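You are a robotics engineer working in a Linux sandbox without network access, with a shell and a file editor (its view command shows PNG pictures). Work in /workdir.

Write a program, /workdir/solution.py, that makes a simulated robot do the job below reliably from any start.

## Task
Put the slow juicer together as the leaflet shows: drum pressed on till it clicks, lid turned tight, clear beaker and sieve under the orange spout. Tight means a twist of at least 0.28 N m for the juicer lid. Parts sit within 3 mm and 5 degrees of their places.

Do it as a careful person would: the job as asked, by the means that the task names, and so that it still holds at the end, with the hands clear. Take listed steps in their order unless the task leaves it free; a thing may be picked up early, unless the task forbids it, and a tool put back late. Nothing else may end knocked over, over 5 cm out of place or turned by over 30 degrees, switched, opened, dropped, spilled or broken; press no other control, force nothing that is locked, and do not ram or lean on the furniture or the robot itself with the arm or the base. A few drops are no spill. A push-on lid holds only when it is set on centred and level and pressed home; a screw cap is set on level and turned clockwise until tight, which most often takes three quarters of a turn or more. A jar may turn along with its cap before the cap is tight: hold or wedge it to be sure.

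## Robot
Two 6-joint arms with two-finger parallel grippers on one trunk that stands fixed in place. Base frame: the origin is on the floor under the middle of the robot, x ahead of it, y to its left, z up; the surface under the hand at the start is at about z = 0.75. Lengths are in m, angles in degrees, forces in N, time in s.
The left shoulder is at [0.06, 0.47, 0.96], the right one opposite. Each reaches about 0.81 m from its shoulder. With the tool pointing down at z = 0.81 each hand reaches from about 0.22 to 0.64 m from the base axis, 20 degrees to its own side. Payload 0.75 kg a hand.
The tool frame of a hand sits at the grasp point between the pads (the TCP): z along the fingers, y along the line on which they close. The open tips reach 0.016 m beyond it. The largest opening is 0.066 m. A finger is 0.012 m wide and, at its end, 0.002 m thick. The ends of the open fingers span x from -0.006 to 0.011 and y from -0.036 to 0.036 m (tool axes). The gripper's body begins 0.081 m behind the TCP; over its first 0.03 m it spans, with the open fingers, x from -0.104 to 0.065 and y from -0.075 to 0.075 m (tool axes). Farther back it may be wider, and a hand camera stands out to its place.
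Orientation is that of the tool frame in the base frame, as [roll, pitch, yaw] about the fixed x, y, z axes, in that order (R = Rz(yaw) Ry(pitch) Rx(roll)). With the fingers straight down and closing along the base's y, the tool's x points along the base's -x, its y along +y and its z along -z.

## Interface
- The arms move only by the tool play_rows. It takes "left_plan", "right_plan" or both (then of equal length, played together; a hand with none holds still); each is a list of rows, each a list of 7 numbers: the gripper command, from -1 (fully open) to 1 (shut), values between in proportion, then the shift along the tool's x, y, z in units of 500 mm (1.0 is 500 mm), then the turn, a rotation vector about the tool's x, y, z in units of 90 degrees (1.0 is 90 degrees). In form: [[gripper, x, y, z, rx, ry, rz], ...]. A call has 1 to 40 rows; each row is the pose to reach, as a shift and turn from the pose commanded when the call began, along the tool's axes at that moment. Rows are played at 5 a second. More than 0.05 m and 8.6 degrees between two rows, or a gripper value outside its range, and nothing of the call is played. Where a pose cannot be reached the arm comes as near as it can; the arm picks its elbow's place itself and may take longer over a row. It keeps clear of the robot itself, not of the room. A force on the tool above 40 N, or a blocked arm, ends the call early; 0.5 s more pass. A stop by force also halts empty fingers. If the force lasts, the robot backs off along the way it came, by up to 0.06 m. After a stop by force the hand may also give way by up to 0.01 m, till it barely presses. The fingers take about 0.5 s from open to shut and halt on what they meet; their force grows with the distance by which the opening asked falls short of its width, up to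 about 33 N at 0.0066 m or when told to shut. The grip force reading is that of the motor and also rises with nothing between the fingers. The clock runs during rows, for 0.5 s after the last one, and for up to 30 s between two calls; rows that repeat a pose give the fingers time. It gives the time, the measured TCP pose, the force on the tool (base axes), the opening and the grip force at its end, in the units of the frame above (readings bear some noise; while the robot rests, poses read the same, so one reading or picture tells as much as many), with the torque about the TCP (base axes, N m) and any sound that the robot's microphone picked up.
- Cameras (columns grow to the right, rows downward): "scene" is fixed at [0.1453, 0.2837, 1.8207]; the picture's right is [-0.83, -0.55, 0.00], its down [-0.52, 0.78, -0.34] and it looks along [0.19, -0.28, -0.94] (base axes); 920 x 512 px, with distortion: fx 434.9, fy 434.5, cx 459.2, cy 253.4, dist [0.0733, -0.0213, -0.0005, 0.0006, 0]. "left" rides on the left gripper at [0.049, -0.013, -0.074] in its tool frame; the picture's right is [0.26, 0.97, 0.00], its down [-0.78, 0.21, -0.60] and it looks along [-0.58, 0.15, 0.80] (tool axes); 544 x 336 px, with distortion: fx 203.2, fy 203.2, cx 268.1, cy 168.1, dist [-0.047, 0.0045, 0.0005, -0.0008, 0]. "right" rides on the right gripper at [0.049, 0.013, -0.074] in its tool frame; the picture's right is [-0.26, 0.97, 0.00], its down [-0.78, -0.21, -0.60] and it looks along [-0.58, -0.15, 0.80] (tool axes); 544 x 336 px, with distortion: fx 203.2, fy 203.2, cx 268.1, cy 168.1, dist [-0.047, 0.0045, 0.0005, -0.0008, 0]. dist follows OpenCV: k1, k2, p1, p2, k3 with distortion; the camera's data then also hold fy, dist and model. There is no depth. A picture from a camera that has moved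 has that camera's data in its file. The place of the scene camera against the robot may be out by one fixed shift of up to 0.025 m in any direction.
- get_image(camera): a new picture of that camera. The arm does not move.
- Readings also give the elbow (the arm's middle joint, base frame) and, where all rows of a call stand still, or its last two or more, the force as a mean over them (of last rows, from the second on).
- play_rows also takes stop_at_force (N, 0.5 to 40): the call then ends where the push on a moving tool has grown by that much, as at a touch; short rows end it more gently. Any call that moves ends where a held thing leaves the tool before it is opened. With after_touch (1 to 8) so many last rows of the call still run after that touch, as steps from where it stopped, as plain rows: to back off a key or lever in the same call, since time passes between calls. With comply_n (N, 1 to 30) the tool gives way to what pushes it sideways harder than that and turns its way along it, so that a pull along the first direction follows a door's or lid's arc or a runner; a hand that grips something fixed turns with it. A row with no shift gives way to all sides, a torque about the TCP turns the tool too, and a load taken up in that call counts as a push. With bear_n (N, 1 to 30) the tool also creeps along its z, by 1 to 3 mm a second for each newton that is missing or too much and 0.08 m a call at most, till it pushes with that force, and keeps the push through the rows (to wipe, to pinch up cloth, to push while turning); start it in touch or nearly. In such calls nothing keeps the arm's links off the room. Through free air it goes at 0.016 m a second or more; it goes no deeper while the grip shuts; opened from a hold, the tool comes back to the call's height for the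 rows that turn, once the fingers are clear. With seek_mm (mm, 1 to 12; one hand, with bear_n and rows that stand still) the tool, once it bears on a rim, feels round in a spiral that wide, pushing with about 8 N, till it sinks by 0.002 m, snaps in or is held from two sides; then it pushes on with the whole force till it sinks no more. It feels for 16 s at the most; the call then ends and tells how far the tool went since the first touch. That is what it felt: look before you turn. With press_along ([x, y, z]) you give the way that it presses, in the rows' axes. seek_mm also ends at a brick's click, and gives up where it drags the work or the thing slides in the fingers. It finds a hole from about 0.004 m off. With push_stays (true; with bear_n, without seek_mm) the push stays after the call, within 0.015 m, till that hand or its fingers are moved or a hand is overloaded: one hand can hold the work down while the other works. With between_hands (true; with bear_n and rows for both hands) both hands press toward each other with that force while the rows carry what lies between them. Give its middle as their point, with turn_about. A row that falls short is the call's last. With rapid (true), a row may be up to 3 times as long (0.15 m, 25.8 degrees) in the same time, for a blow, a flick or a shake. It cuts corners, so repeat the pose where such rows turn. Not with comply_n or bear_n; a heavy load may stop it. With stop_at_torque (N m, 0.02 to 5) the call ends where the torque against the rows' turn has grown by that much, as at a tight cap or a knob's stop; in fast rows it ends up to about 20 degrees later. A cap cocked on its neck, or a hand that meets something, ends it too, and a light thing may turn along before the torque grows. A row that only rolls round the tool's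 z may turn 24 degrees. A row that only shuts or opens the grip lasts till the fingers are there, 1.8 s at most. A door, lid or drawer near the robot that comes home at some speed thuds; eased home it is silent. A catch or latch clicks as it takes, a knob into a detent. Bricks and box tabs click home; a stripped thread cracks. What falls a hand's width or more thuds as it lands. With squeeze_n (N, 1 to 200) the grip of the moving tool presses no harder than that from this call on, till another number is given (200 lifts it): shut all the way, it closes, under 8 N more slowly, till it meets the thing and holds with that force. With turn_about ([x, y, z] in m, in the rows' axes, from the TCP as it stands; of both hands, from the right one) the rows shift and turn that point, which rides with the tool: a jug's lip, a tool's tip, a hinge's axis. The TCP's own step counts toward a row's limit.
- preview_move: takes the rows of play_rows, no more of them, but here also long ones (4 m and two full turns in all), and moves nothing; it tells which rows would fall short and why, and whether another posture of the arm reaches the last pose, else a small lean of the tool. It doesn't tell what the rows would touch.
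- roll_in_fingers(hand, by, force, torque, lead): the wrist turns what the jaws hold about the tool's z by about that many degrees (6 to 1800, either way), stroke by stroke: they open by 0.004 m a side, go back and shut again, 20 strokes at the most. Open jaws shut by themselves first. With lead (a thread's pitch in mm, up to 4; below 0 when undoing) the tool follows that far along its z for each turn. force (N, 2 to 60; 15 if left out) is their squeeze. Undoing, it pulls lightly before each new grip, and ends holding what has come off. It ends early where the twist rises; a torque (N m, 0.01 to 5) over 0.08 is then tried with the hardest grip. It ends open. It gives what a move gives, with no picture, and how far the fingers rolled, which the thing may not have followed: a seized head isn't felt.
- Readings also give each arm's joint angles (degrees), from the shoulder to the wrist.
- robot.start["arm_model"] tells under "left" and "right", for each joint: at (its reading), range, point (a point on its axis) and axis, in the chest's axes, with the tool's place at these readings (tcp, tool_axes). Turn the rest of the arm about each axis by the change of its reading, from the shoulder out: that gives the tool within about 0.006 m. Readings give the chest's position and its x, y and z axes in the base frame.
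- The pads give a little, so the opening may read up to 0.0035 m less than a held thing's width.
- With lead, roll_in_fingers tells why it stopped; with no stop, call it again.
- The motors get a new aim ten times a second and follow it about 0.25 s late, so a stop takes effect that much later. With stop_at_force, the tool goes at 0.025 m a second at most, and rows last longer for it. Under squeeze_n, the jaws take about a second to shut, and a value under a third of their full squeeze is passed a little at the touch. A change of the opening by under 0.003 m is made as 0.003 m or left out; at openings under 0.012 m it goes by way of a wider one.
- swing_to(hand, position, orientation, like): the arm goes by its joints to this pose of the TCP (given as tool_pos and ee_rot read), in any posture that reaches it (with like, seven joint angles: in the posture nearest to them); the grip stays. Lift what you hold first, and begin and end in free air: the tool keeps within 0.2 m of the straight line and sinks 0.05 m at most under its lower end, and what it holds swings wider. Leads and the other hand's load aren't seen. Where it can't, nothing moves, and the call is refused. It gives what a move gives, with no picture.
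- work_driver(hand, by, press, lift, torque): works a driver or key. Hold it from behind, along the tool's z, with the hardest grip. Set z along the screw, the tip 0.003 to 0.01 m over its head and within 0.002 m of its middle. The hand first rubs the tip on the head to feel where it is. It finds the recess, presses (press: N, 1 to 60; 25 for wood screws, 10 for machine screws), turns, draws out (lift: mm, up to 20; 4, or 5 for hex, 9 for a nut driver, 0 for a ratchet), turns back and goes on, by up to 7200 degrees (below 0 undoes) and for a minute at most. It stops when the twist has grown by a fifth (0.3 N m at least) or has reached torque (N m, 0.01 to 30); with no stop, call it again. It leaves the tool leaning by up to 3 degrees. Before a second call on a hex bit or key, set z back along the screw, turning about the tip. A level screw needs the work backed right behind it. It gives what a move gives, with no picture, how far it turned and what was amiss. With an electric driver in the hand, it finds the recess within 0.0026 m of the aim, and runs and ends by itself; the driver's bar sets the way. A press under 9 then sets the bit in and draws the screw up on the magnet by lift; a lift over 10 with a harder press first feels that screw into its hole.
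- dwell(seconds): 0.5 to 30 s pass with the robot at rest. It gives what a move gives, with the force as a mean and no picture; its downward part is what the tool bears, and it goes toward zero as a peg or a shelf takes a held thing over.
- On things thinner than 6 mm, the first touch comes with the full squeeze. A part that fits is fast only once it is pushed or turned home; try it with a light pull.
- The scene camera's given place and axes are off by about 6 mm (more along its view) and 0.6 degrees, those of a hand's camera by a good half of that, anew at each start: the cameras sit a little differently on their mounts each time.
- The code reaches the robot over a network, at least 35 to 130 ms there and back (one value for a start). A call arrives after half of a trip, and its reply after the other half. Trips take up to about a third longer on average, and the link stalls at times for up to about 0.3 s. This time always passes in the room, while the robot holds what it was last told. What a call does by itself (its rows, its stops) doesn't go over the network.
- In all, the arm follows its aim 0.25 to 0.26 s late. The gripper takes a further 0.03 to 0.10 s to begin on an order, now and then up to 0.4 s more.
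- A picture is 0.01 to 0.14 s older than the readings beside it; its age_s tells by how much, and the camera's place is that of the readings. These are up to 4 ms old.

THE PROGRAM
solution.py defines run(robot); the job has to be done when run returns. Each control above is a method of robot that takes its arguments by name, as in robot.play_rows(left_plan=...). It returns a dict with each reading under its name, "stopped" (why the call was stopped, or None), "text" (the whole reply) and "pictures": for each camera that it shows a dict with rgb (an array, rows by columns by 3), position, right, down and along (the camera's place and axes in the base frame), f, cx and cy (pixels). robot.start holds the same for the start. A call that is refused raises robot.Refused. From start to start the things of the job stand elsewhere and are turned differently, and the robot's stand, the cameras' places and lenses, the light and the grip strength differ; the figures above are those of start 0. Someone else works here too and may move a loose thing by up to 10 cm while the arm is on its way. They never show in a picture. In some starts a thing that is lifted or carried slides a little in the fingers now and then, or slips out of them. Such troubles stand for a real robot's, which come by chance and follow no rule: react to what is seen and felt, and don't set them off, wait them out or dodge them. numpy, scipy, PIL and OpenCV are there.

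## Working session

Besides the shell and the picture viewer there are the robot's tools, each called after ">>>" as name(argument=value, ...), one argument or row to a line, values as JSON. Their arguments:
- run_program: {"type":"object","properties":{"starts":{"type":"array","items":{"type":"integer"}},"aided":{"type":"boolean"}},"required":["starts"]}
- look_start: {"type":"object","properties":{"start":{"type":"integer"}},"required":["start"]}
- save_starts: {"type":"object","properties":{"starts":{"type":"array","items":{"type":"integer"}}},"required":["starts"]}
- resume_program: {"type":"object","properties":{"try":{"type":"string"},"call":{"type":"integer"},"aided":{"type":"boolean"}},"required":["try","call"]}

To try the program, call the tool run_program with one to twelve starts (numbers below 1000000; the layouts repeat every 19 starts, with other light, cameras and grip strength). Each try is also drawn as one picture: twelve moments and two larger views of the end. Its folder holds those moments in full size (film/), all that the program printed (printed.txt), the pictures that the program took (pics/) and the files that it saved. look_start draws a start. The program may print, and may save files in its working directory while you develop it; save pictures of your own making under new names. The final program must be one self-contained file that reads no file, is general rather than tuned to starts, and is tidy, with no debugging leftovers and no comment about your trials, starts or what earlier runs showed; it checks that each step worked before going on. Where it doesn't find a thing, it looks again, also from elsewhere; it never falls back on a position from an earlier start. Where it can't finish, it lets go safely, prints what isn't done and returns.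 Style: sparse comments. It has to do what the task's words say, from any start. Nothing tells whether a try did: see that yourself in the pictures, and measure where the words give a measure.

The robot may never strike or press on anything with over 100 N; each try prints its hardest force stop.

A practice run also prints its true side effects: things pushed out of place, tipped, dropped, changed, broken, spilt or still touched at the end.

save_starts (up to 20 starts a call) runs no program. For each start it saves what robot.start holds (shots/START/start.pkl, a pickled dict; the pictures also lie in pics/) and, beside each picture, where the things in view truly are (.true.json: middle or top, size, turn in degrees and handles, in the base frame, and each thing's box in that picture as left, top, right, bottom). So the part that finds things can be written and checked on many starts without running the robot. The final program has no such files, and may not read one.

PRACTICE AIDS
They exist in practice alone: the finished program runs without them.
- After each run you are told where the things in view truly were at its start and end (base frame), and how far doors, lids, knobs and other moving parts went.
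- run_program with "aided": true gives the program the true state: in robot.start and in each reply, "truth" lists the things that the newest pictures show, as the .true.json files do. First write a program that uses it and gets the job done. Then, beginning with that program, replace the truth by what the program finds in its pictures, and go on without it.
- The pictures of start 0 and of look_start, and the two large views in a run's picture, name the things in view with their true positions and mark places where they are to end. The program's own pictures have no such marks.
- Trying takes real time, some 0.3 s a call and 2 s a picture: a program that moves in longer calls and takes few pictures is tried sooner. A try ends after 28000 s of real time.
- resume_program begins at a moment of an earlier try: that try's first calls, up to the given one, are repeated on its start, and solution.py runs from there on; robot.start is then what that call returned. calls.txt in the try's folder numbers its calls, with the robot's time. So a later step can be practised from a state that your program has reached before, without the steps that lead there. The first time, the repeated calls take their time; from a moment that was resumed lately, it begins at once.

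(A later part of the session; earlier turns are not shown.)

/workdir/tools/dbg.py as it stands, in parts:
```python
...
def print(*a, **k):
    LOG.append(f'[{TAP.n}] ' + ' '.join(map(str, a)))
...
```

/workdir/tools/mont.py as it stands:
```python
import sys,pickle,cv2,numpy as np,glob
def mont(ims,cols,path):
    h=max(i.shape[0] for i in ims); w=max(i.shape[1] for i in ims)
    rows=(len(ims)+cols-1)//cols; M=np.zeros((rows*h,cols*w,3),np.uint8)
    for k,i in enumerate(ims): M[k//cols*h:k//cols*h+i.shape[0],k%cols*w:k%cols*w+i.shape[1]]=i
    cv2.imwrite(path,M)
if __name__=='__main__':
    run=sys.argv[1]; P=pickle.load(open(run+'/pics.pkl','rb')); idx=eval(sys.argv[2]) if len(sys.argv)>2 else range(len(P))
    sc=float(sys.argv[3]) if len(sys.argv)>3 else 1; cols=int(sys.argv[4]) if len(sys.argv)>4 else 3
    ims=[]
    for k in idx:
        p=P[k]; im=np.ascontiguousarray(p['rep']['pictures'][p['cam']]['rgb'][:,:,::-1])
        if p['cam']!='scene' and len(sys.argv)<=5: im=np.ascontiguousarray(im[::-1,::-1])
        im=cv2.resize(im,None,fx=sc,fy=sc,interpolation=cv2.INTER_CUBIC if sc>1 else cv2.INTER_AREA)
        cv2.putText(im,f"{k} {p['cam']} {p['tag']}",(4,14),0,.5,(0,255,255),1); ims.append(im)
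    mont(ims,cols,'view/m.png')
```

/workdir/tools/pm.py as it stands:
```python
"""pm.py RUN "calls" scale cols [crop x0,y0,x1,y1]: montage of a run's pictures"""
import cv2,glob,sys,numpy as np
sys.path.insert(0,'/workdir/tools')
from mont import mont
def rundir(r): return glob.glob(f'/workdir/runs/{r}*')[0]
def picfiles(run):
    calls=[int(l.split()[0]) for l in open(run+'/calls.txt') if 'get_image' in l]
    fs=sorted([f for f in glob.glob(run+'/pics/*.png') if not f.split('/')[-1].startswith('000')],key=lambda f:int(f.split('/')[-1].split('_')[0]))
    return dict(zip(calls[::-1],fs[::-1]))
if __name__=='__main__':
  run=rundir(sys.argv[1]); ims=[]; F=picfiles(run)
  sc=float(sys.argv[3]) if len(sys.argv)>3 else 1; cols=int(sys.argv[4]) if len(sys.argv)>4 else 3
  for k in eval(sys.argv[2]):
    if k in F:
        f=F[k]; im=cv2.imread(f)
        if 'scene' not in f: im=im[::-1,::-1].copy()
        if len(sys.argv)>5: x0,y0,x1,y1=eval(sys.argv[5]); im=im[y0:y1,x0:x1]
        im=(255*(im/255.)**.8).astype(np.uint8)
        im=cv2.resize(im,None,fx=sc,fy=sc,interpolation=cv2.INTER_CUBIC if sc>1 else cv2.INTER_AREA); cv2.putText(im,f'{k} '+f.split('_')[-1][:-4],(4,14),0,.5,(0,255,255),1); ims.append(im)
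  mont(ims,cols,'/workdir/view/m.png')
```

View /workdir/view/m.png

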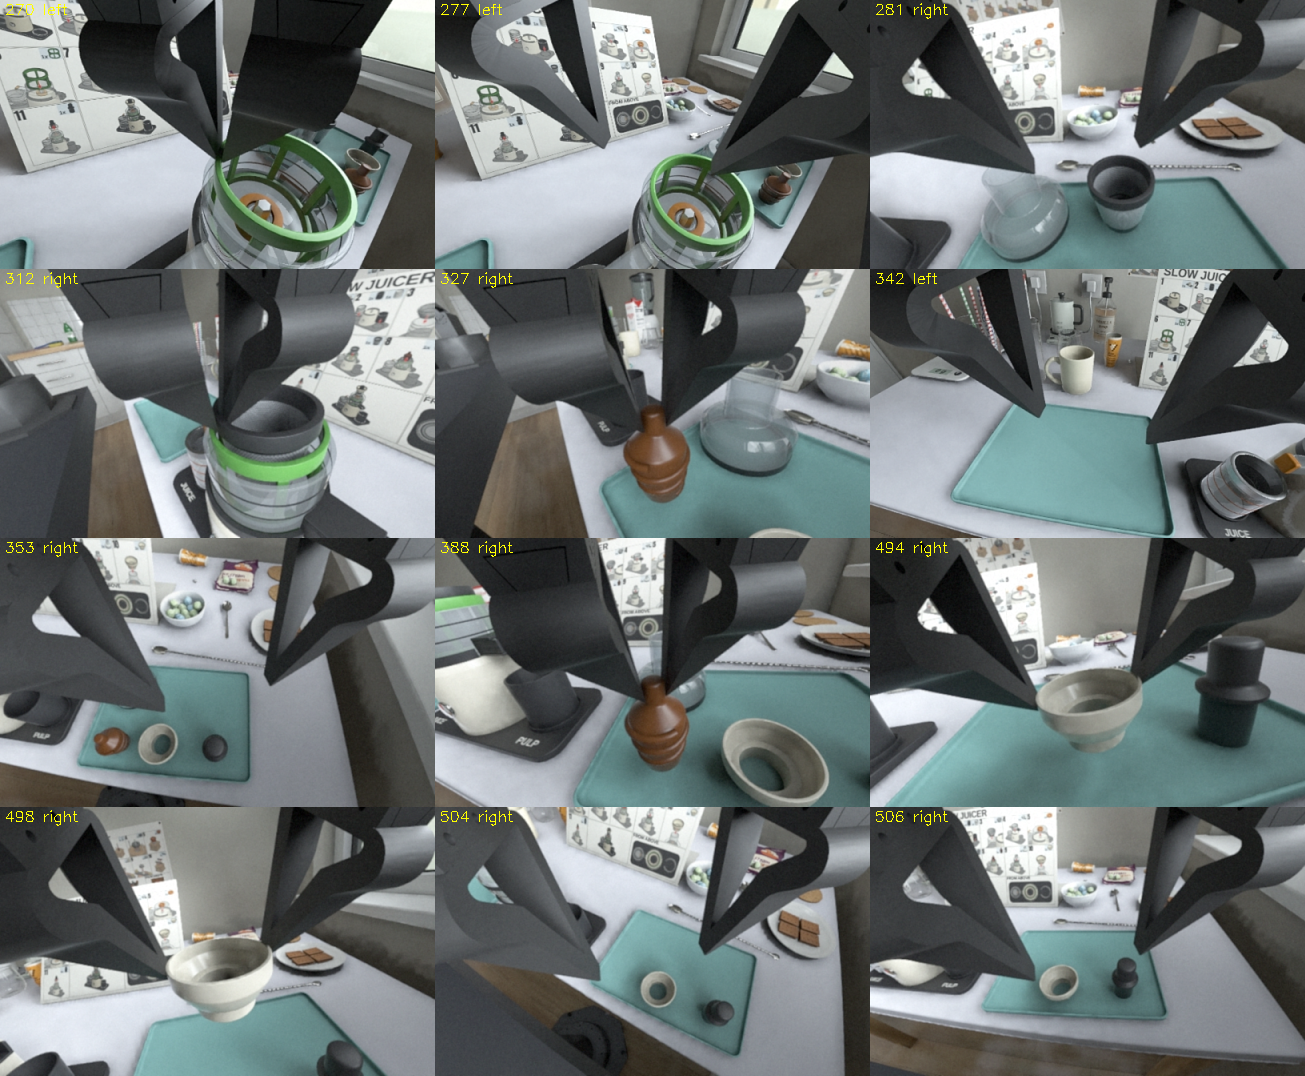

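```bash
cd /workdir; cat > solution.py <<'EOF'
def run(robot):
    print(robot.start['stopped'], robot.start['text'][:1500])
EOF
```

```text
(no output)
```

>>> resume_program(
  try="065_start147",
  call=495,
)

```text
start 147: the program ran to its end; ended at 953 s after 0 calls; force stops 0; side effects: sj funnel is still touched; picture: runs/066_start147/film.png
truly, at the start (base frame, m): slow juicer base middle [0.5, 0.055, 0.813], turned -90.0 degrees; green wiper cage middle [0.44, 0.293, 0.781], turned -88.0 degrees; clear juice beaker middle [0.322, 0.495, 0.786], turned -88.0 degrees; froth sieve middle [0.325, 0.401, 0.769], turned -88.0 degrees; orange seal middle [0.328, 0.319, 0.759], turned -88.0 degrees; cone strainer middle [0.438, -0.272, 0.786], turned -87.0 degrees; black pulp beaker middle [0.443, -0.366, 0.786], turned -87.0 degrees; brown auger middle [0.315, -0.162, 0.788], turned -87.0 degrees; cream feed cone middle [0.325, -0.254, 0.771], turned -87.0 degrees; black pusher middle [0.33, -0.348, 0.79], turned -87.0 degrees; juicing drum middle [0.436, 0.449, 0.779], turned -88.0 degrees; juicer lid middle [0.427, -0.163, 0.796], turned -87.0 degrees; right juicer tray middle [0.382, -0.259, 0.756], turned -87.0 degrees; bar spoon middle [0.525, -0.31, 0.754], turned 88.0 degrees; blue ice cream ball middle [0.613, -0.22, 0.779], turned -10.0 degrees; green ice cream ball middle [0.631, -0.188, 0.779], turned -50.0 degrees
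truly, at the end (base frame, m): slow juicer base middle [0.348, 0.068, 0.813], turned -88.0 degrees; green wiper cage middle [0.349, 0.068, 0.883], turned -122.0 degrees; clear juice beaker middle [0.345, 0.162, 0.794], turned 171.0 degrees; froth sieve middle [0.345, 0.162, 0.819], turned -95.0 degrees; orange seal middle [0.348, 0.067, 0.86], turned -103.0 degrees; cone strainer middle [0.348, 0.067, 0.888], turned -39.0 degrees; black pulp beaker middle [0.351, -0.026, 0.794], turned -47.0 degrees; brown auger middle [0.348, 0.068, 0.9], turned -53.0 degrees; cream feed cone middle [0.367, -0.015, 1.039], turned -51.0 degrees; black pusher middle [0.33, -0.348, 0.79], turned -87.0 degrees; juicing drum middle [0.348, 0.069, 0.875], turned -88.0 degrees; juicer lid middle [0.348, 0.068, 0.932], turned -149.0 degrees; left juicer tray middle [0.383, 0.393, 0.756], turned -88.0 degrees; right juicer tray middle [0.382, -0.259, 0.756], turned -87.0 degrees; juicer leaflet middle [0.705, 0.055, 0.883], turned -90.0 degrees; green ice cream ball middle [0.631, -0.188, 0.779], turned -50.0 degrees
None time_s: 952.5
left_tool_pos: [0.2607, 0.4803, 1.0994]
left_ee_rot: [-179.9, 0.1, -180.0]
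left_contact_force: [0.4, -0.5, 0.1]
left_torque: [0.0, -0.02, 0.02]
left_width: 0.066
left_grip_force: 0.1
left_joint angles: [-3.0, -29.4, 0.0, 110.1, 0.1, 99.2, -3.0]
left_elbow: [-0.0349, 0.4649, 1.2509]
right_tool_pos: [0.3498, -0.0153, 1.0587]
right_ee_rot: [143.9, 60.8, -163.1]
right_contact_force: [-3.3, -5.6, 1.8]
right_torque: [-0.01, -0.01, -0.08]
right_width: 0.0602
right_grip_force: 6.9
right_joint angles: [57.8, 3.9, 0.0, 109.2, 94.6, -0.9, -76.0]
right_elbow: [0.1031, -0.4019, 1.2549]
right hand out of reach, approached as far as the arm can: row 16 (row 16: the arm can't take that pose from this posture; short by 0.009 m and 2.0 degrees)
right joints allow a turn about the tool's z of: [330.0, -170.0]
chest position: [0.0, 0.0001, 0.9599]
chest axes: [[1.0, 0.0, 0.0], [0.0, 1.0, 0.0], [0.0, 0.0, 1.0]]
```

```bash
cd /workdir; cp tools/solution_v065.py solution.py
```

```text
(no output)
```

```bash
cd /workdir; cmp solution.py tools/solution_v065.py && echo production
```

```text
production
```

>>> run_program(
  starts=[156,157,158,159,160,161,162,163,164,165,166,167],
)

```text
start 156: the program ran to its end; ended at 1006 s after 505 calls; force stops 0; side effects: none; picture: runs/067_start156/film.png
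truly, at the start (base frame, m): slow juicer base middle [0.5, 0.005, 0.813], turned -90.0 degrees; green wiper cage middle [0.443, 0.236, 0.781], turned -89.0 degrees; clear juice beaker middle [0.329, 0.44, 0.786], turned -89.0 degrees; froth sieve middle [0.33, 0.346, 0.769], turned -89.0 degrees; orange seal middle [0.331, 0.264, 0.759], turned -89.0 degrees; cone strainer middle [0.451, -0.316, 0.786], turned -90.0 degrees; black pulp beaker middle [0.451, -0.41, 0.786], turned -90.0 degrees; brown auger middle [0.333, -0.2, 0.788], turned -90.0 degrees; cream feed cone middle [0.339, -0.292, 0.771], turned -90.0 degrees; black pusher middle [0.339, -0.386, 0.79], turned -90.0 degrees; juicing drum middle [0.441, 0.393, 0.779], turned -89.0 degrees; juicer lid middle [0.445, -0.206, 0.796], turned -90.0 degrees; right juicer tray middle [0.395, -0.3, 0.756], turned -90.0 degrees; left juicer tray middle [0.388, 0.337, 0.756], turned -89.0 degrees; bar spoon middle [0.525, -0.36, 0.754], turned 88.0 degrees; blue ice cream ball middle [0.613, -0.27, 0.779], turned -10.0 degrees
truly, at the end (base frame, m): slow juicer base middle [0.351, 0.019, 0.813], turned -88.0 degrees; green wiper cage middle [0.352, 0.019, 0.883], turned -119.0 degrees; clear juice beaker middle [0.348, 0.113, 0.794], turned -109.0 degrees; froth sieve middle [0.347, 0.114, 0.819], turned -79.0 degrees; orange seal middle [0.352, 0.019, 0.86], turned -106.0 degrees; cone strainer middle [0.352, 0.019, 0.888], turned -46.0 degrees; black pulp beaker middle [0.355, -0.074, 0.794], turned -60.0 degrees; brown auger middle [0.351, 0.019, 0.9], turned -70.0 degrees; cream feed cone middle [0.351, 0.019, 0.979], turned -40.0 degrees; black pusher middle [0.352, 0.02, 0.975], turned -79.0 degrees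; juicing drum middle [0.351, 0.02, 0.875], turned -88.0 degrees; juicer lid middle [0.351, 0.019, 0.932], turned -130.0 degrees; left juicer tray middle [0.388, 0.337, 0.756], turned -89.0 degrees; paper straw middle [0.545, 0.63, 0.858], turned 145.0 degrees; paper straw middle [0.573, 0.581, 0.858], turned -84.0 degrees; paper straw middle [0.552, 0.636, 0.858], turned 134.0 degrees
truly, parts that move: window handle turns from 0 (shut) to 90 (open) degrees: 0 at the start, 0 to 0 on the way, 0 at the end
Seal: it slipped out of the fingers.
The lid is tight: 1.01 N m after 96 degrees.
The juicer is put together.

start 157: the program ran to its end; ended at 949 s after 486 calls; force stops 0; side effects: none; picture: runs/067_start157/film.png
truly, at the start (base frame, m): slow juicer base middle [0.55, 0.005, 0.813], turned -90.0 degrees; green wiper cage middle [0.499, 0.208, 0.781], turned -90.0 degrees; clear juice beaker middle [0.387, 0.414, 0.786], turned -90.0 degrees; froth sieve middle [0.387, 0.32, 0.769], turned -90.0 degrees; orange seal middle [0.387, 0.238, 0.759], turned -90.0 degrees; cone strainer middle [0.496, -0.321, 0.786], turned -90.0 degrees; black pulp beaker middle [0.496, -0.415, 0.786], turned -90.0 degrees; brown auger middle [0.378, -0.205, 0.788], turned -90.0 degrees; cream feed cone middle [0.384, -0.297, 0.771], turned -90.0 degrees; black pusher middle [0.384, -0.391, 0.79], turned -90.0 degrees; juicing drum middle [0.499, 0.365, 0.779], turned -90.0 degrees; juicer lid middle [0.49, -0.211, 0.796], turned -90.0 degrees; right juicer tray middle [0.44, -0.305, 0.756], turned -90.0 degrees; bar spoon middle [0.575, -0.36, 0.754], turned 88.0 degrees; blue ice cream ball middle [0.663, -0.27, 0.779], turned -10.0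 degrees; green ice cream ball middle [0.681, -0.238, 0.779], turned -50.0 degrees
truly, at the end (base frame, m): slow juicer base middle [0.408, 0.003, 0.813], turned -89.0 degrees; green wiper cage middle [0.41, 0.003, 0.883], turned -107.0 degrees; clear juice beaker middle [0.407, 0.097, 0.794], turned -120.0 degrees; froth sieve middle [0.407, 0.097, 0.819], turned -94.0 degrees; orange seal middle [0.408, 0.003, 0.86], turned -169.0 degrees; cone strainer middle [0.409, 0.002, 0.888], turned -47.0 degrees; black pulp beaker middle [0.41, -0.091, 0.794], turned -41.0 degrees; brown auger middle [0.408, 0.002, 0.9], turned -81.0 degrees; cream feed cone middle [0.408, 0.003, 0.979], turned -36.0 degrees; black pusher middle [0.408, 0.004, 0.975], turned -80.0 degrees; juicing drum middle [0.408, 0.004, 0.875], turned -89.0 degrees; juicer lid middle [0.408, 0.003, 0.932], turned 179.0 degrees; right juicer tray middle [0.44, -0.305, 0.756], turned -90.0 degrees; left juicer tray middle [0.445, 0.31, 0.756], turned -90.0 degrees; paper straw middle [0.623, 0.581, 0.858], turned -84.0 degrees
truly, parts that move: window handle turns from 0 (shut) to 90 (open) degrees: 0 at the start, 0 to 0 on the way, 0 at the end
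The lid is tight: 0.93 N m after 96 degrees.
The juicer is put together.

start 158: the program ran to its end; ended at 920 s after 483 calls; force stops 0; side effects: none; picture: runs/067_start158/film.png
truly, at the start (base frame, m): slow juicer base middle [0.6, -0.045, 0.813], turned -90.0 degrees; green wiper cage middle [0.531, 0.167, 0.781], turned -92.0 degrees; clear juice beaker middle [0.427, 0.378, 0.786], turned -92.0 degrees; froth sieve middle [0.423, 0.284, 0.769], turned -92.0 degrees; orange seal middle [0.42, 0.202, 0.759], turned -92.0 degrees; cone strainer middle [0.54, -0.367, 0.786], turned -87.0 degrees; black pulp beaker middle [0.545, -0.461, 0.786], turned -87.0 degrees; brown auger middle [0.417, -0.257, 0.788], turned -87.0 degrees; cream feed cone middle [0.427, -0.349, 0.771], turned -87.0 degrees; black pusher middle [0.432, -0.442, 0.79], turned -87.0 degrees; juicing drum middle [0.537, 0.324, 0.779], turned -92.0 degrees; juicer lid middle [0.529, -0.257, 0.796], turned -87.0 degrees; right juicer tray middle [0.484, -0.354, 0.756], turned -87.0 degrees; bar spoon middle [0.625, -0.41, 0.754], turned 88.0 degrees; blue ice cream ball middle [0.713, -0.32, 0.779], turned -10.0 degrees; green ice cream ball middle [0.731, -0.288, 0.779], turned -50.0 degrees
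truly, at the end (base frame, m): slow juicer base middle [0.441, -0.037, 0.813], turned -88.0 degrees; green wiper cage middle [0.443, -0.037, 0.883], turned -134.0 degrees; clear juice beaker middle [0.438, 0.058, 0.794], turned -122.0 degrees; froth sieve middle [0.439, 0.057, 0.819], turned -132.0 degrees; orange seal middle [0.441, -0.037, 0.86], turned -131.0 degrees; cone strainer middle [0.441, -0.036, 0.888], turned -50.0 degrees; black pulp beaker middle [0.443, -0.131, 0.794], turned -27.0 degrees; brown auger middle [0.441, -0.037, 0.9], turned -67.0 degrees; cream feed cone middle [0.441, -0.037, 0.979], turned -26.0 degrees; black pusher middle [0.44, -0.037, 0.975], turned -67.0 degrees; juicing drum middle [0.441, -0.036, 0.875], turned -89.0 degrees; juicer lid middle [0.441, -0.037, 0.932], turned -167.0 degrees; window handle middle [0.346, -0.799, 1.287], turned to 0.0 degrees (shut 0.0, open 90.0); right juicer tray middle [0.484, -0.354, 0.756], turned -87.0 degrees
truly, parts that move: window handle turns from 0 (shut) to 90 (open) degrees: 0 at the start, 0 to 0 on the way, 0 at the end
The lid is tight: 1.22 N m after 96 degrees.
The juicer is put together.

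start 159: the program ran to its end; ended at 958 s after 483 calls; force stops 0; side effects: none; picture: runs/067_start159/film.png
truly, at the start (base frame, m): slow juicer base middle [0.547, -0.097, 0.813], turned -90.0 degrees; green wiper cage middle [0.479, 0.129, 0.781], turned -94.0 degrees; clear juice beaker middle [0.381, 0.342, 0.786], turned -94.0 degrees; froth sieve middle [0.374, 0.248, 0.769], turned -94.0 degrees; orange seal middle [0.369, 0.167, 0.759], turned -94.0 degrees; cone strainer middle [0.492, -0.423, 0.786], turned -91.0 degrees; black pulp beaker middle [0.49, -0.517, 0.786], turned -91.0 degrees; brown auger middle [0.376, -0.305, 0.788], turned -91.0 degrees; cream feed cone middle [0.38, -0.397, 0.771], turned -91.0 degrees; black pusher middle [0.379, -0.491, 0.79], turned -91.0 degrees; juicing drum middle [0.489, 0.286, 0.779], turned -94.0 degrees; juicer lid middle [0.488, -0.313, 0.796], turned -91.0 degrees; right juicer tray middle [0.436, -0.406, 0.756], turned -91.0 degrees; bar spoon middle [0.575, -0.46, 0.754], turned 88.0 degrees; left juicer tray middle [0.432, 0.235, 0.756], turned -94.0 degrees; blue ice cream ball middle [0.663, -0.37, 0.779], turned -10.0 degrees
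truly, at the end (base frame, m): slow juicer base middle [0.385, -0.086, 0.813], turned -97.0 degrees; green wiper cage middle [0.386, -0.086, 0.883], turned -132.0 degrees; clear juice beaker middle [0.397, 0.007, 0.794], turned -104.0 degrees; froth sieve middle [0.398, 0.007, 0.819], turned -144.0 degrees; orange seal middle [0.385, -0.086, 0.86], turned 160.0 degrees; cone strainer middle [0.385, -0.085, 0.888], turned -56.0 degrees; black pulp beaker middle [0.373, -0.179, 0.794], turned -41.0 degrees; brown auger middle [0.385, -0.086, 0.9], turned -81.0 degrees; cream feed cone middle [0.385, -0.085, 0.979], turned -31.0 degrees; black pusher middle [0.385, -0.085, 0.975], turned -11.0 degrees; juicing drum middle [0.385, -0.085, 0.875], turned -98.0 degrees; juicer lid middle [0.385, -0.086, 0.932], turned 179.0 degrees; right juicer tray middle [0.436, -0.406, 0.756], turned -91.0 degrees; window handle middle [0.296, -0.849, 1.287], turned to 0.0 degrees (shut 0.0, open 90.0); paper straw middle [0.595, 0.53, 0.858], turned 145.0 degrees; paper straw middle [0.602, 0.536, 0.858], turned 134.0 degrees
truly, parts that move: window handle turns from 0 (shut) to 90 (open) degrees: 0 at the start, 0 to 0 on the way, 0 at the end
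The lid is tight: 0.80 N m after 96 degrees.
The juicer is put together.

start 160: the program ran to its end; ended at 895 s after 457 calls; force stops 0; side effects: none; picture: runs/067_start160/film.png
truly, at the start (base frame, m): slow juicer base middle [0.45, 0.005, 0.813], turned -90.0 degrees; green wiper cage middle [0.393, 0.227, 0.781], turned -88.0 degrees; clear juice beaker middle [0.274, 0.429, 0.786], turned -88.0 degrees; froth sieve middle [0.277, 0.335, 0.769], turned -88.0 degrees; orange seal middle [0.28, 0.253, 0.759], turned -88.0 degrees; cone strainer middle [0.401, -0.316, 0.786], turned -90.0 degrees; black pulp beaker middle [0.401, -0.41, 0.786], turned -90.0 degrees; brown auger middle [0.283, -0.2, 0.788], turned -90.0 degrees; cream feed cone middle [0.289, -0.292, 0.771], turned -90.0 degrees; black pusher middle [0.289, -0.386, 0.79], turned -90.0 degrees; juicing drum middle [0.388, 0.383, 0.779], turned -88.0 degrees; juicer lid middle [0.395, -0.206, 0.796], turned -90.0 degrees; right juicer tray middle [0.345, -0.3, 0.756], turned -90.0 degrees; bar spoon middle [0.475, -0.36, 0.754], turned 88.0 degrees; blue ice cream ball middle [0.563, -0.27, 0.779], turned -10.0 degrees; green ice cream ball middle [0.581, -0.238, 0.779], turned -50.0 degrees
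truly, at the end (base frame, m): slow juicer base middle [0.348, 0.013, 0.813], turned -88.0 degrees; green wiper cage middle [0.348, 0.013, 0.883], turned -117.0 degrees; clear juice beaker middle [0.345, 0.107, 0.794], turned -88.0 degrees; froth sieve middle [0.345, 0.107, 0.819], turned -67.0 degrees; orange seal middle [0.348, 0.013, 0.86], turned -104.0 degrees; cone strainer middle [0.349, 0.013, 0.888], turned -43.0 degrees; black pulp beaker middle [0.351, -0.081, 0.794], turned -70.0 degrees; brown auger middle [0.348, 0.013, 0.9], turned -60.0 degrees; cream feed cone middle [0.348, 0.013, 0.979], turned -41.0 degrees; black pusher middle [0.348, 0.013, 0.975], turned -99.0 degrees; juicing drum middle [0.348, 0.014, 0.875], turned -90.0 degrees; juicer lid middle [0.348, 0.013, 0.932], turned -130.0 degrees; paper straw middle [0.495, 0.63, 0.858], turned 145.0 degrees; paper straw middle [0.523, 0.581, 0.858], turned -84.0 degrees; paper straw middle [0.502, 0.636, 0.858], turned 134.0 degrees; paper straw middle [0.535, 0.585, 0.858], turned -50.0 degrees
truly, parts that move: window handle turns from 0 (shut) to 90 (open) degrees: 0 at the start, 0 to 0 on the way, 0 at the end
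The lid is tight: 0.86 N m after 96 degrees.
The juicer is put together.

start 161: the program ran to its end; ended at 971 s after 491 calls; force stops 0; side effects: none; picture: runs/067_start161/film.png
truly, at the start (base frame, m): slow juicer base middle [0.606, -0.046, 0.813], turned -88.0 degrees; green wiper cage middle [0.549, 0.158, 0.781], turned -90.0 degrees; clear juice beaker middle [0.437, 0.364, 0.786], turned -90.0 degrees; froth sieve middle [0.437, 0.27, 0.769], turned -90.0 degrees; orange seal middle [0.437, 0.188, 0.759], turned -90.0 degrees; cone strainer middle [0.533, -0.374, 0.786], turned -90.0 degrees; black pulp beaker middle [0.534, -0.468, 0.786], turned -90.0 degrees; brown auger middle [0.415, -0.259, 0.788], turned -90.0 degrees; cream feed cone middle [0.421, -0.351, 0.771], turned -90.0 degrees; black pusher middle [0.422, -0.445, 0.79], turned -90.0 degrees; juicing drum middle [0.549, 0.315, 0.779], turned -90.0 degrees; juicer lid middle [0.527, -0.264, 0.796], turned -90.0 degrees; right juicer tray middle [0.477, -0.359, 0.756], turned -90.0 degrees; bar spoon middle [0.625, -0.41, 0.754], turned 88.0 degrees; left juicer tray middle [0.495, 0.26, 0.756], turned -90.0 degrees; blue ice cream ball middle [0.713, -0.32, 0.779], turned -10.0 degrees
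truly, at the end (base frame, m): slow juicer base middle [0.448, -0.058, 0.813], turned -95.0 degrees; green wiper cage middle [0.447, -0.059, 0.883], turned -102.0 degrees; clear juice beaker middle [0.456, 0.035, 0.794], turned -140.0 degrees; froth sieve middle [0.456, 0.035, 0.819], turned -130.0 degrees; orange seal middle [0.448, -0.059, 0.86], turned -126.0 degrees; cone strainer middle [0.448, -0.059, 0.888], turned -52.0 degrees; black pulp beaker middle [0.44, -0.152, 0.794], turned -40.0 degrees; brown auger middle [0.448, -0.059, 0.9], turned -69.0 degrees; cream feed cone middle [0.448, -0.058, 0.979], turned -41.0 degrees; black pusher middle [0.449, -0.058, 0.975], turned -10.0 degrees; juicing drum middle [0.448, -0.057, 0.875], turned -95.0 degrees; juicer lid middle [0.448, -0.058, 0.932], turned -144.0 degrees; right juicer tray middle [0.477, -0.359, 0.756], turned -90.0 degrees
truly, parts that move: window handle turns from 0 (shut) to 90 (open) degrees: 0 at the start, 0 to 0 on the way, 0 at the end
Base: the base is not where it was; looking again.
The lid is tight: 1.04 N m after 115 degrees.
The juicer is put together.

start 162: the program ran to its end; ended at 495 s after 251 calls; force stops 0; side effects: none; picture: runs/067_start162/film.png
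truly, at the start (base frame, m): slow juicer base middle [0.61, -0.048, 0.813], turned -88.0 degrees; green wiper cage middle [0.544, 0.17, 0.781], turned -87.0 degrees; clear juice beaker middle [0.422, 0.37, 0.786], turned -87.0 degrees; froth sieve middle [0.427, 0.276, 0.769], turned -87.0 degrees; orange seal middle [0.431, 0.194, 0.759], turned -87.0 degrees; cone strainer middle [0.544, -0.373, 0.786], turned -91.0 degrees; black pulp beaker middle [0.542, -0.467, 0.786], turned -91.0 degrees; brown auger middle [0.428, -0.255, 0.788], turned -91.0 degrees; cream feed cone middle [0.432, -0.347, 0.771], turned -91.0 degrees; black pusher middle [0.431, -0.441, 0.79], turned -91.0 degrees; juicing drum middle [0.537, 0.327, 0.779], turned -87.0 degrees; juicer lid middle [0.54, -0.263, 0.796], turned -91.0 degrees; right juicer tray middle [0.488, -0.356, 0.756], turned -91.0 degrees; bar spoon middle [0.625, -0.41, 0.754], turned 88.0 degrees; left juicer tray middle [0.485, 0.269, 0.756], turned -87.0 degrees; blue ice cream ball middle [0.713, -0.32, 0.779], turned -10.0 degrees
truly, at the end (base frame, m): slow juicer base middle [0.436, -0.035, 0.813], turned -93.0 degrees; green wiper cage middle [0.544, 0.17, 0.781], turned -87.0 degrees; clear juice beaker middle [0.441, 0.059, 0.794], turned -162.0 degrees; froth sieve middle [0.451, 0.287, 0.769], turned -101.0 degrees; orange seal middle [0.431, 0.194, 0.759], turned -87.0 degrees; cone strainer middle [0.544, -0.373, 0.786], turned -91.0 degrees; black pulp beaker middle [0.431, -0.129, 0.794], turned -41.0 degrees; brown auger middle [0.428, -0.255, 0.788], turned -91.0 degrees; cream feed cone middle [0.432, -0.347, 0.771], turned -91.0 degrees; black pusher middle [0.431, -0.441, 0.79], turned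 -91.0 degrees; juicing drum middle [0.537, 0.327, 0.779], turned -87.0 degrees; juicer lid middle [0.54, -0.263, 0.796], turned -91.0 degrees; window handle middle [0.346, -0.799, 1.287], turned to 0.0 degrees (shut 0.0, open 90.0); right juicer tray middle [0.488, -0.356, 0.756], turned -91.0 degrees
truly, parts that move: window handle turns from 0 (shut) to 90 (open) degrees: 0 at the start, 0 to 0 on the way, 0 at the end
Clear beaker: it slid in the fingers and has been set back.
Sieve: the fingers did not close on it.
Sieve: the fingers did not close on it.
Sieve: the fingers did not close on it.
Sieve: it is not where it was.
Sieve: the fingers did not close on it.
Sieve: the fingers did not close on it.
Sieve: the fingers did not close on it.
Sieve: the fingers did not close on it.
Stopped: the sieve could not be fitted. Not fitted: sieve, drum, seal, cage, strainer, auger, lid, feed cone, pusher.

start 163: the program ran to its end; ended at 931 s after 479 calls; force stops 0; side effects: none; picture: runs/067_start163/film.png
truly, at the start (base frame, m): slow juicer base middle [0.602, 0.056, 0.813], turned -92.0 degrees; green wiper cage middle [0.531, 0.266, 0.781], turned -92.0 degrees; clear juice beaker middle [0.427, 0.476, 0.786], turned -92.0 degrees; froth sieve middle [0.423, 0.382, 0.769], turned -92.0 degrees; orange seal middle [0.42, 0.3, 0.759], turned -92.0 degrees; cone strainer middle [0.539, -0.267, 0.786], turned -87.0 degrees; black pulp beaker middle [0.544, -0.361, 0.786], turned -87.0 degrees; brown auger middle [0.416, -0.157, 0.788], turned -87.0 degrees; cream feed cone middle [0.426, -0.248, 0.771], turned -87.0 degrees; black pusher middle [0.431, -0.342, 0.79], turned -87.0 degrees; juicing drum middle [0.537, 0.423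, 0.779], turned -92.0 degrees; juicer lid middle [0.528, -0.157, 0.796], turned -87.0 degrees; right juicer tray middle [0.482, -0.254, 0.756], turned -87.0 degrees; left juicer tray middle [0.481, 0.37, 0.756], turned -92.0 degrees
truly, at the end (base frame, m): slow juicer base middle [0.446, 0.061, 0.813], turned -92.0 degrees; green wiper cage middle [0.446, 0.061, 0.883], turned -125.0 degrees; clear juice beaker middle [0.45, 0.156, 0.794], turned -132.0 degrees; froth sieve middle [0.45, 0.155, 0.819], turned -111.0 degrees; orange seal middle [0.445, 0.061, 0.86], turned -114.0 degrees; cone strainer middle [0.445, 0.06, 0.888], turned -86.0 degrees; black pulp beaker middle [0.441, -0.033, 0.794], turned -57.0 degrees; brown auger middle [0.445, 0.061, 0.9], turned -107.0 degrees; cream feed cone middle [0.446, 0.062, 0.979], turned -49.0 degrees; black pusher middle [0.446, 0.062, 0.975], turned -38.0 degrees; juicing drum middle [0.446, 0.062, 0.875], turned -93.0 degrees; juicer lid middle [0.446, 0.061, 0.932], turned -137.0 degrees; left juicer tray middle [0.481, 0.37, 0.756], turned -92.0 degrees
truly, parts that move: window handle turns from 0 (shut) to 90 (open) degrees: 0 at the start, 0 to 0 on the way, 0 at the end
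The lid is tight: 1.17 N m after 96 degrees.
The juicer is put together.

start 164: the program ran to its end; ended at 935 s after 480 calls; force stops 0; side effects: none; picture: runs/067_start164/film.png
truly, at the start (base frame, m): slow juicer base middle [0.5, 0.055, 0.813], turned -90.0 degrees; green wiper cage middle [0.441, 0.268, 0.781], turned -92.0 degrees; clear juice beaker middle [0.334, 0.477, 0.786], turned -92.0 degrees; froth sieve middle [0.332, 0.383, 0.769], turned -92.0 degrees; orange seal middle [0.33, 0.301, 0.759], turned -92.0 degrees; cone strainer middle [0.436, -0.271, 0.786], turned -92.0 degrees; black pulp beaker middle [0.433, -0.365, 0.786], turned -92.0 degrees; brown auger middle [0.322, -0.152, 0.788], turned -92.0 degrees; cream feed cone middle [0.325, -0.244, 0.771], turned -92.0 degrees; black pusher middle [0.322, -0.338, 0.79], turned -92.0 degrees; juicing drum middle [0.445, 0.425, 0.779], turned -92.0 degrees; juicer lid middle [0.434, -0.161, 0.796], turned -92.0 degrees; right juicer tray middle [0.381, -0.254, 0.756], turned -92.0 degrees; juicer leaflet middle [0.705, 0.055, 0.883], turned -90.0 degrees; left juicer tray middle [0.39, 0.371, 0.756], turned -92.0 degrees; bar spoon middle [0.525, -0.31, 0.754], turned 88.0 degrees
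truly, at the end (base frame, m): slow juicer base middle [0.346, 0.055, 0.813], turned -90.0 degrees; green wiper cage middle [0.347, 0.056, 0.883], turned -109.0 degrees; clear juice beaker middle [0.346, 0.149, 0.794], turned -121.0 degrees; froth sieve middle [0.347, 0.149, 0.819], turned -161.0 degrees; orange seal middle [0.346, 0.055, 0.86], turned -102.0 degrees; cone strainer middle [0.347, 0.055, 0.888], turned -42.0 degrees; black pulp beaker middle [0.346, -0.039, 0.794], turned -62.0 degrees; brown auger middle [0.346, 0.055, 0.9], turned -101.0 degrees; cream feed cone middle [0.347, 0.056, 0.979], turned -46.0 degrees; black pusher middle [0.347, 0.055, 0.975], turned -32.0 degrees; juicing drum middle [0.346, 0.056, 0.875], turned -90.0 degrees; juicer lid middle [0.346, 0.055, 0.932], turned 179.0 degrees; left juicer tray middle [0.39, 0.371, 0.756], turned -92.0 degrees; paper straw middle [0.573, 0.631, 0.858], turned -84.0 degrees; paper straw middle [0.545, 0.68, 0.858], turned 145.0 degrees; paper straw middle [0.552, 0.686, 0.858], turned 134.0 degrees
The lid is tight: 1.03 N m after 96 degrees.
The juicer is put together.

start 165: the program ran to its end; ended at 1106 s after 480 calls; force stops 0; side effects: none; picture: runs/067_start165/film.png
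truly, at the start (base frame, m): slow juicer base middle [0.55, 0.055, 0.813], turned -90.0 degrees; green wiper cage middle [0.499, 0.258, 0.781], turned -90.0 degrees; clear juice beaker middle [0.387, 0.464, 0.786], turned -90.0 degrees; froth sieve middle [0.387, 0.37, 0.769], turned -90.0 degrees; orange seal middle [0.387, 0.288, 0.759], turned -90.0 degrees; cone strainer middle [0.494, -0.273, 0.786], turned -87.0 degrees; black pulp beaker middle [0.498, -0.367, 0.786], turned -87.0 degrees; brown auger middle [0.371, -0.163, 0.788], turned -87.0 degrees; cream feed cone middle [0.381, -0.254, 0.771], turned -87.0 degrees; black pusher middle [0.385, -0.348, 0.79], turned -87.0 degrees; juicing drum middle [0.499, 0.415, 0.779], turned -90.0 degrees; juicer lid middle [0.483, -0.164, 0.796], turned -87.0 degrees; right juicer tray middle [0.437, -0.26, 0.756], turned -87.0 degrees; bar spoon middle [0.575, -0.31, 0.754], turned 88.0 degrees; left juicer tray middle [0.445, 0.36, 0.756], turned -90.0 degrees; blue ice cream ball middle [0.663, -0.22, 0.779], turned -10.0 degrees
truly, at the end (base frame, m): slow juicer base middle [0.399, 0.049, 0.813], turned -86.0 degrees; green wiper cage middle [0.499, 0.258, 0.781], turned -90.0 degrees; clear juice beaker middle [0.393, 0.143, 0.794], turned -105.0 degrees; cone strainer middle [0.494, -0.273, 0.786], turned -87.0 degrees; black pulp beaker middle [0.405, -0.044, 0.794], turned -47.0 degrees; brown auger middle [0.371, -0.163, 0.788], turned -87.0 degrees; cream feed cone middle [0.381, -0.254, 0.771], turned -87.0 degrees; black pusher middle [0.385, -0.348, 0.79], turned -87.0 degrees; juicing drum middle [0.499, 0.415, 0.779], turned -90.0 degrees; juicer lid middle [0.483, -0.164, 0.796], turned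 -87.0 degrees; left juicer tray middle [0.445, 0.36, 0.756], turned -90.0 degrees; right juicer tray middle [0.437, -0.26, 0.756], turned -87.0 degrees
truly, parts that move: window handle turns from 0 (shut) to 90 (open) degrees: 0 at the start, 0 to 0 on the way, 0 at the end
Sieve: it slipped out of the fingers.
Sieve: it is not where it was.
Sieve: it is not where it was.
Sieve: it is not where it was.
Sieve: it is not where it was.
Sieve: it is not where it was.
Sieve: it is not where it was.
Sieve: it is not where it was.
Stopped: the sieve could not be fitted. Not fitted: sieve, drum, seal, cage, strainer, auger, lid, feed cone, pusher.

start 166: the program ran to its end; ended at 1000 s after 502 calls; force stops 0; side effects: none; picture: runs/067_start166/film.png
truly, at the start (base frame, m): slow juicer base middle [0.5, 0.055, 0.813], turned -90.0 degrees; green wiper cage middle [0.44, 0.293, 0.781], turned -88.0 degrees; clear juice beaker middle [0.322, 0.495, 0.786], turned -88.0 degrees; froth sieve middle [0.325, 0.401, 0.769], turned -88.0 degrees; orange seal middle [0.328, 0.319, 0.759], turned -88.0 degrees; cone strainer middle [0.439, -0.272, 0.786], turned -87.0 degrees; black pulp beaker middle [0.443, -0.366, 0.786], turned -87.0 degrees; brown auger middle [0.315, -0.162, 0.788], turned -87.0 degrees; cream feed cone middle [0.325, -0.254, 0.771], turned -87.0 degrees; black pusher middle [0.33, -0.348, 0.79], turned -87.0 degrees; juicing drum middle [0.436, 0.45, 0.779], turned -88.0 degrees; juicer lid middle [0.427, -0.163, 0.796], turned -87.0 degrees; right juicer tray middle [0.382, -0.259, 0.756], turned -87.0 degrees; left juicer tray middle [0.383, 0.393, 0.756], turned -88.0 degrees; juicer leaflet middle [0.705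, 0.055, 0.883], turned -90.0 degrees; bar spoon middle [0.525, -0.31, 0.754], turned 88.0 degrees
truly, at the end (base frame, m): slow juicer base middle [0.345, 0.065, 0.813], turned -87.0 degrees; green wiper cage middle [0.346, 0.066, 0.883], turned -123.0 degrees; clear juice beaker middle [0.341, 0.16, 0.794], turned -178.0 degrees; froth sieve middle [0.341, 0.159, 0.819], turned -88.0 degrees; orange seal middle [0.345, 0.065, 0.86], turned -110.0 degrees; black pulp beaker middle [0.35, -0.028, 0.794], turned -47.0 degrees; brown auger middle [0.345, 0.065, 0.9], turned -96.0 degrees; cream feed cone middle [0.345, 0.066, 0.979], turned -44.0 degrees; juicing drum middle [0.345, 0.066, 0.875], turned -88.0 degrees; juicer lid middle [0.345, 0.065, 0.932], turned -151.0 degrees; left juicer tray middle [0.383, 0.393, 0.756], turned -88.0 degrees; paper straw middle [0.572, 0.631, 0.858], turned -84.0 degrees; paper straw middle [0.545, 0.68, 0.858], turned 145.0 degrees; right juicer tray middle [0.382, -0.259, 0.756], turned -87.0 degrees; paper straw middle [0.552, 0.686, 0.858], turned 134.0 degrees; paper straw middle [0.585, 0.635, 0.858], turned -50.0 degrees
Strainer: it slipped out of the fingers.
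The lid is tight: 0.85 N m after 111 degrees.
The juicer is put together.

start 167: the program ran to its end; ended at 963 s after 493 calls; force stops 0; side effects: none; picture: runs/067_start167/film.png
truly, at the start (base frame, m): slow juicer base middle [0.55, 0.005, 0.813], turned -90.0 degrees; green wiper cage middle [0.499, 0.208, 0.781], turned -90.0 degrees; clear juice beaker middle [0.387, 0.414, 0.786], turned -90.0 degrees; froth sieve middle [0.387, 0.32, 0.769], turned -90.0 degrees; orange seal middle [0.387, 0.238, 0.759], turned -90.0 degrees; cone strainer middle [0.493, -0.333, 0.786], turned -92.0 degrees; brown auger middle [0.38, -0.212, 0.788], turned -92.0 degrees; cream feed cone middle [0.382, -0.305, 0.771], turned -92.0 degrees; black pusher middle [0.378, -0.399, 0.79], turned -92.0 degrees; juicing drum middle [0.499, 0.365, 0.779], turned -90.0 degrees; juicer lid middle [0.491, -0.223, 0.796], turned -92.0 degrees; right juicer tray middle [0.437, -0.315, 0.756], turned -92.0 degrees; bar spoon middle [0.575, -0.36, 0.754], turned 88.0 degrees; blue ice cream ball middle [0.663, -0.27, 0.779], turned -10.0 degrees; green ice cream ball middle [0.681, -0.238, 0.779], turned -50.0 degrees; left juicer tray middle [0.445, 0.31, 0.756], turned -90.0 degrees
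truly, at the end (base frame, m): slow juicer base middle [0.396, -0.006, 0.813], turned -88.0 degrees; green wiper cage middle [0.396, -0.006, 0.883], turned -111.0 degrees; clear juice beaker middle [0.393, 0.088, 0.794], turned -169.0 degrees; froth sieve middle [0.393, 0.088, 0.819], turned -91.0 degrees; orange seal middle [0.396, -0.006, 0.86], turned -109.0 degrees; cone strainer middle [0.396, -0.006, 0.888], turned -64.0 degrees; black pulp beaker middle [0.399, -0.1, 0.794], turned -43.0 degrees; brown auger middle [0.396, -0.006, 0.9], turned -83.0 degrees; cream feed cone middle [0.396, -0.005, 0.979], turned -44.0 degrees; black pusher middle [0.396, -0.005, 0.975], turned -83.0 degrees; juicing drum middle [0.396, -0.005, 0.875], turned -88.0 degrees; juicer lid middle [0.396, -0.006, 0.932], turned -143.0 degrees; right juicer tray middle [0.437, -0.315, 0.756], turned -92.0 degrees; left juicer tray middle [0.445, 0.31, 0.756], turned -90.0 degrees; paper straw middle [0.602, 0.636, 0.858], turned 134.0 degrees; paper straw middle [0.623, 0.581, 0.858], turned -84.0 degrees
truly, parts that move: window handle turns from 0 (shut) to 90 (open) degrees: 0 at the start, 0 to 0 on the way, 0 at the end
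The lid is tight: 1.00 N m after 96 degrees.
The juicer is put together.
```

```bash
cd /workdir; cd tools; grep get_image ../runs/067_start162/calls.txt | awk '{printf "%s ",$1}'; python3 pm.py 067_start162 "range(150,215)" .8 3
```

```text
4 7 9 12 14 16 19 21 23 25 27 29 35 37 39 41 43 48 50 52 57 59 61 63 65 70 72 75 77 80 82 85 87 89 94 101 103 105 107 109 111 119 121 126 135 139 142 144 149 151 156 162 166 169 171 179 181 190 192 201 204 206 208 210 212 214 223 225 233 235 242 244 
```

View /workdir/view/m.png

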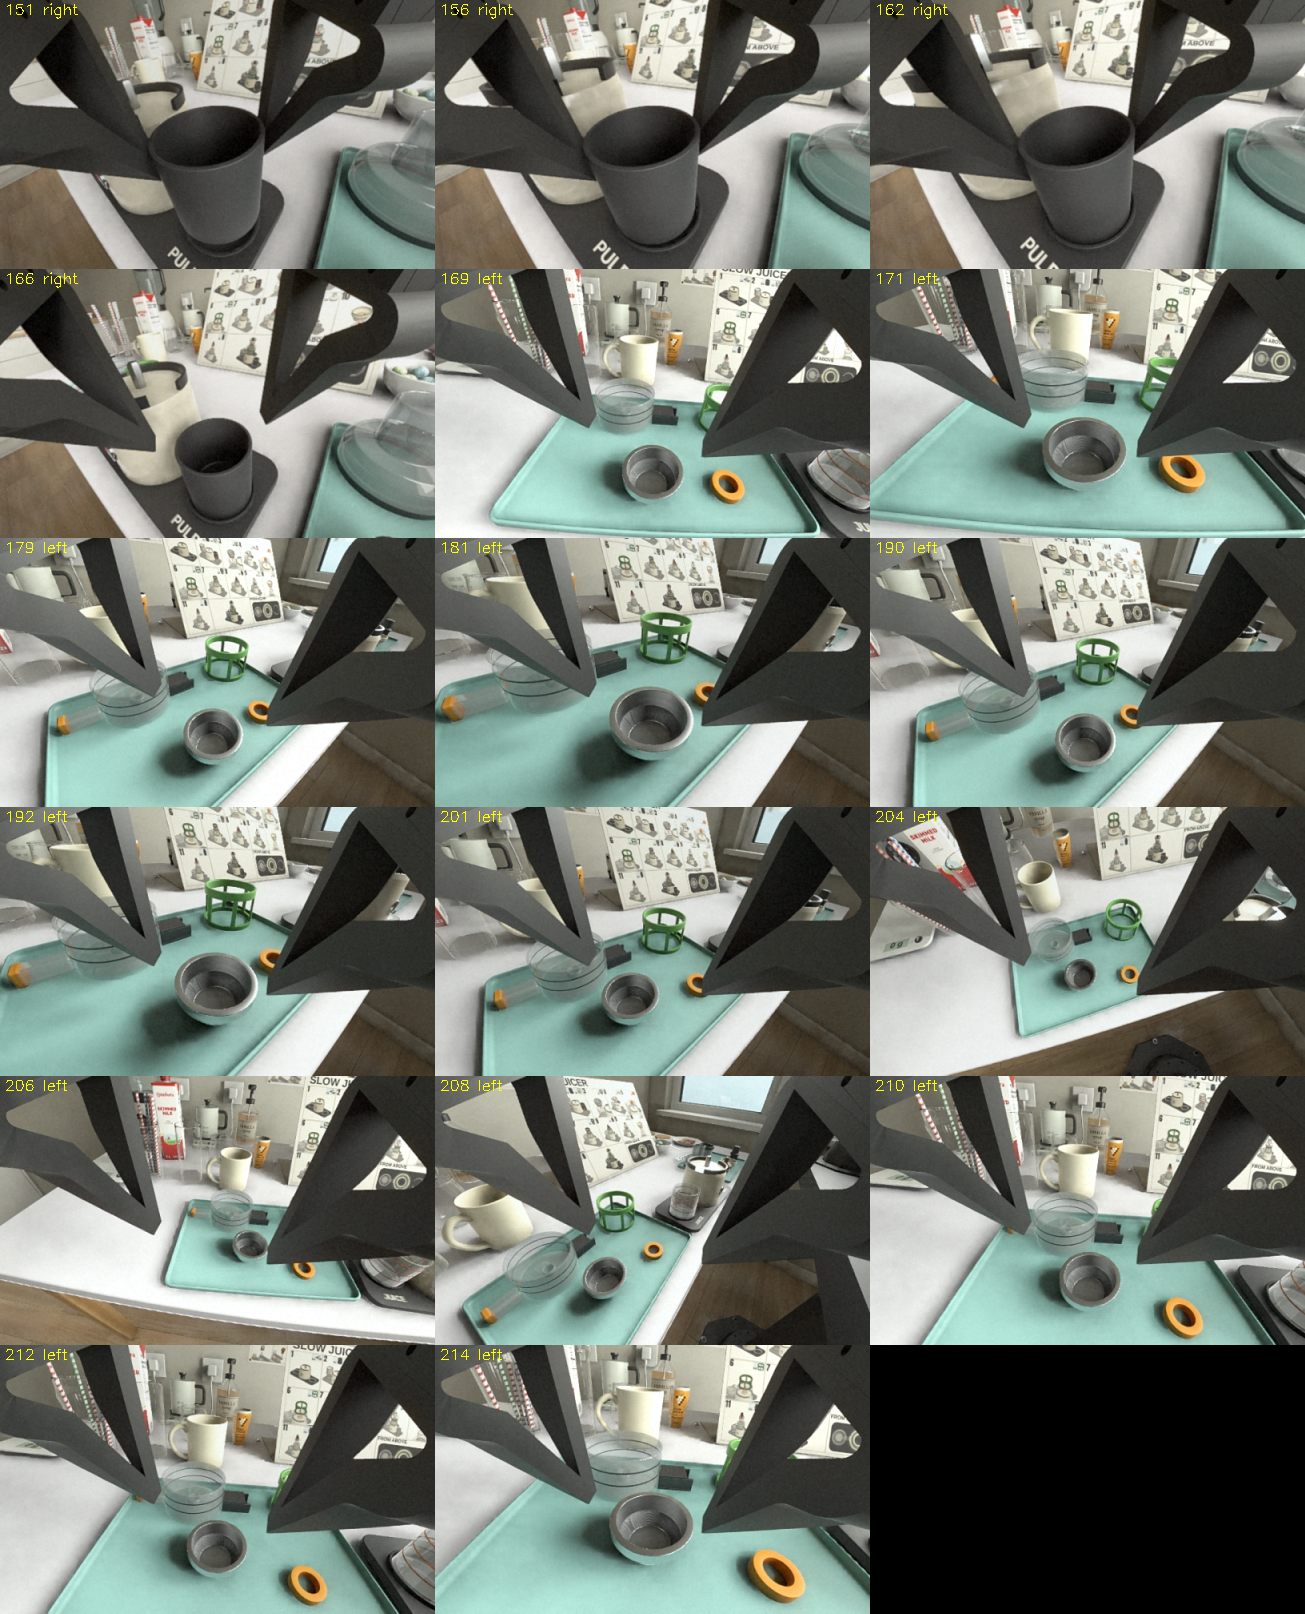

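```bash
cd /workdir; sed -n 167,200p runs/067_start162/calls.txt | awk '{printf "%s:%s:%s  ",$1,$2,$4}'; cat > solution.py <<'EOF'
def run(robot):
    def tell(r):
        print({k: r.get(k) for k in ('left_tool_pos', 'left_ee_rot', 'left_width', 'left_grip_force', 'left_contact_force', 'time_s') if r.get(k)}, [(t['centre'], t['foot_top_z'], t['yaw'], t['tilt']) for t in r.get('truth') or [] if 'sieve' in t['name']])
    tell(robot.start)
    tell(robot.get_image(camera='left'))
EOF
```

```text
167:345.2:play_rows  168:348.8:play_rows  169:348.9:get_image  170:351.4:play_rows  171:351.5:get_image  172:353.2:play_rows  173:354.6:play_rows  174:356.6:play_rows  175:358.9:play_rows  176:360.5:play_rows  177:363.5:play_rows  178:368.2:play_rows  179:368.3:get_image  180:370.8:play_rows  181:370.9:get_image  182:373.0:play_rows  183:374.4:play_rows  184:376.4:play_rows  185:377.8:play_rows  186:380.0:play_rows  187:381.6:play_rows  188:384.6:play_rows  189:386.3:play_rows  190:386.4:get_image  191:388.8:play_rows  192:388.9:get_image  193:390.9:play_rows  194:392.3:play_rows  195:393.7:play_rows  196:395.7:play_rows  197:397.9:play_rows  198:399.5:play_rows  199:402.5:play_rows  200:404.1:play_rows  
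```

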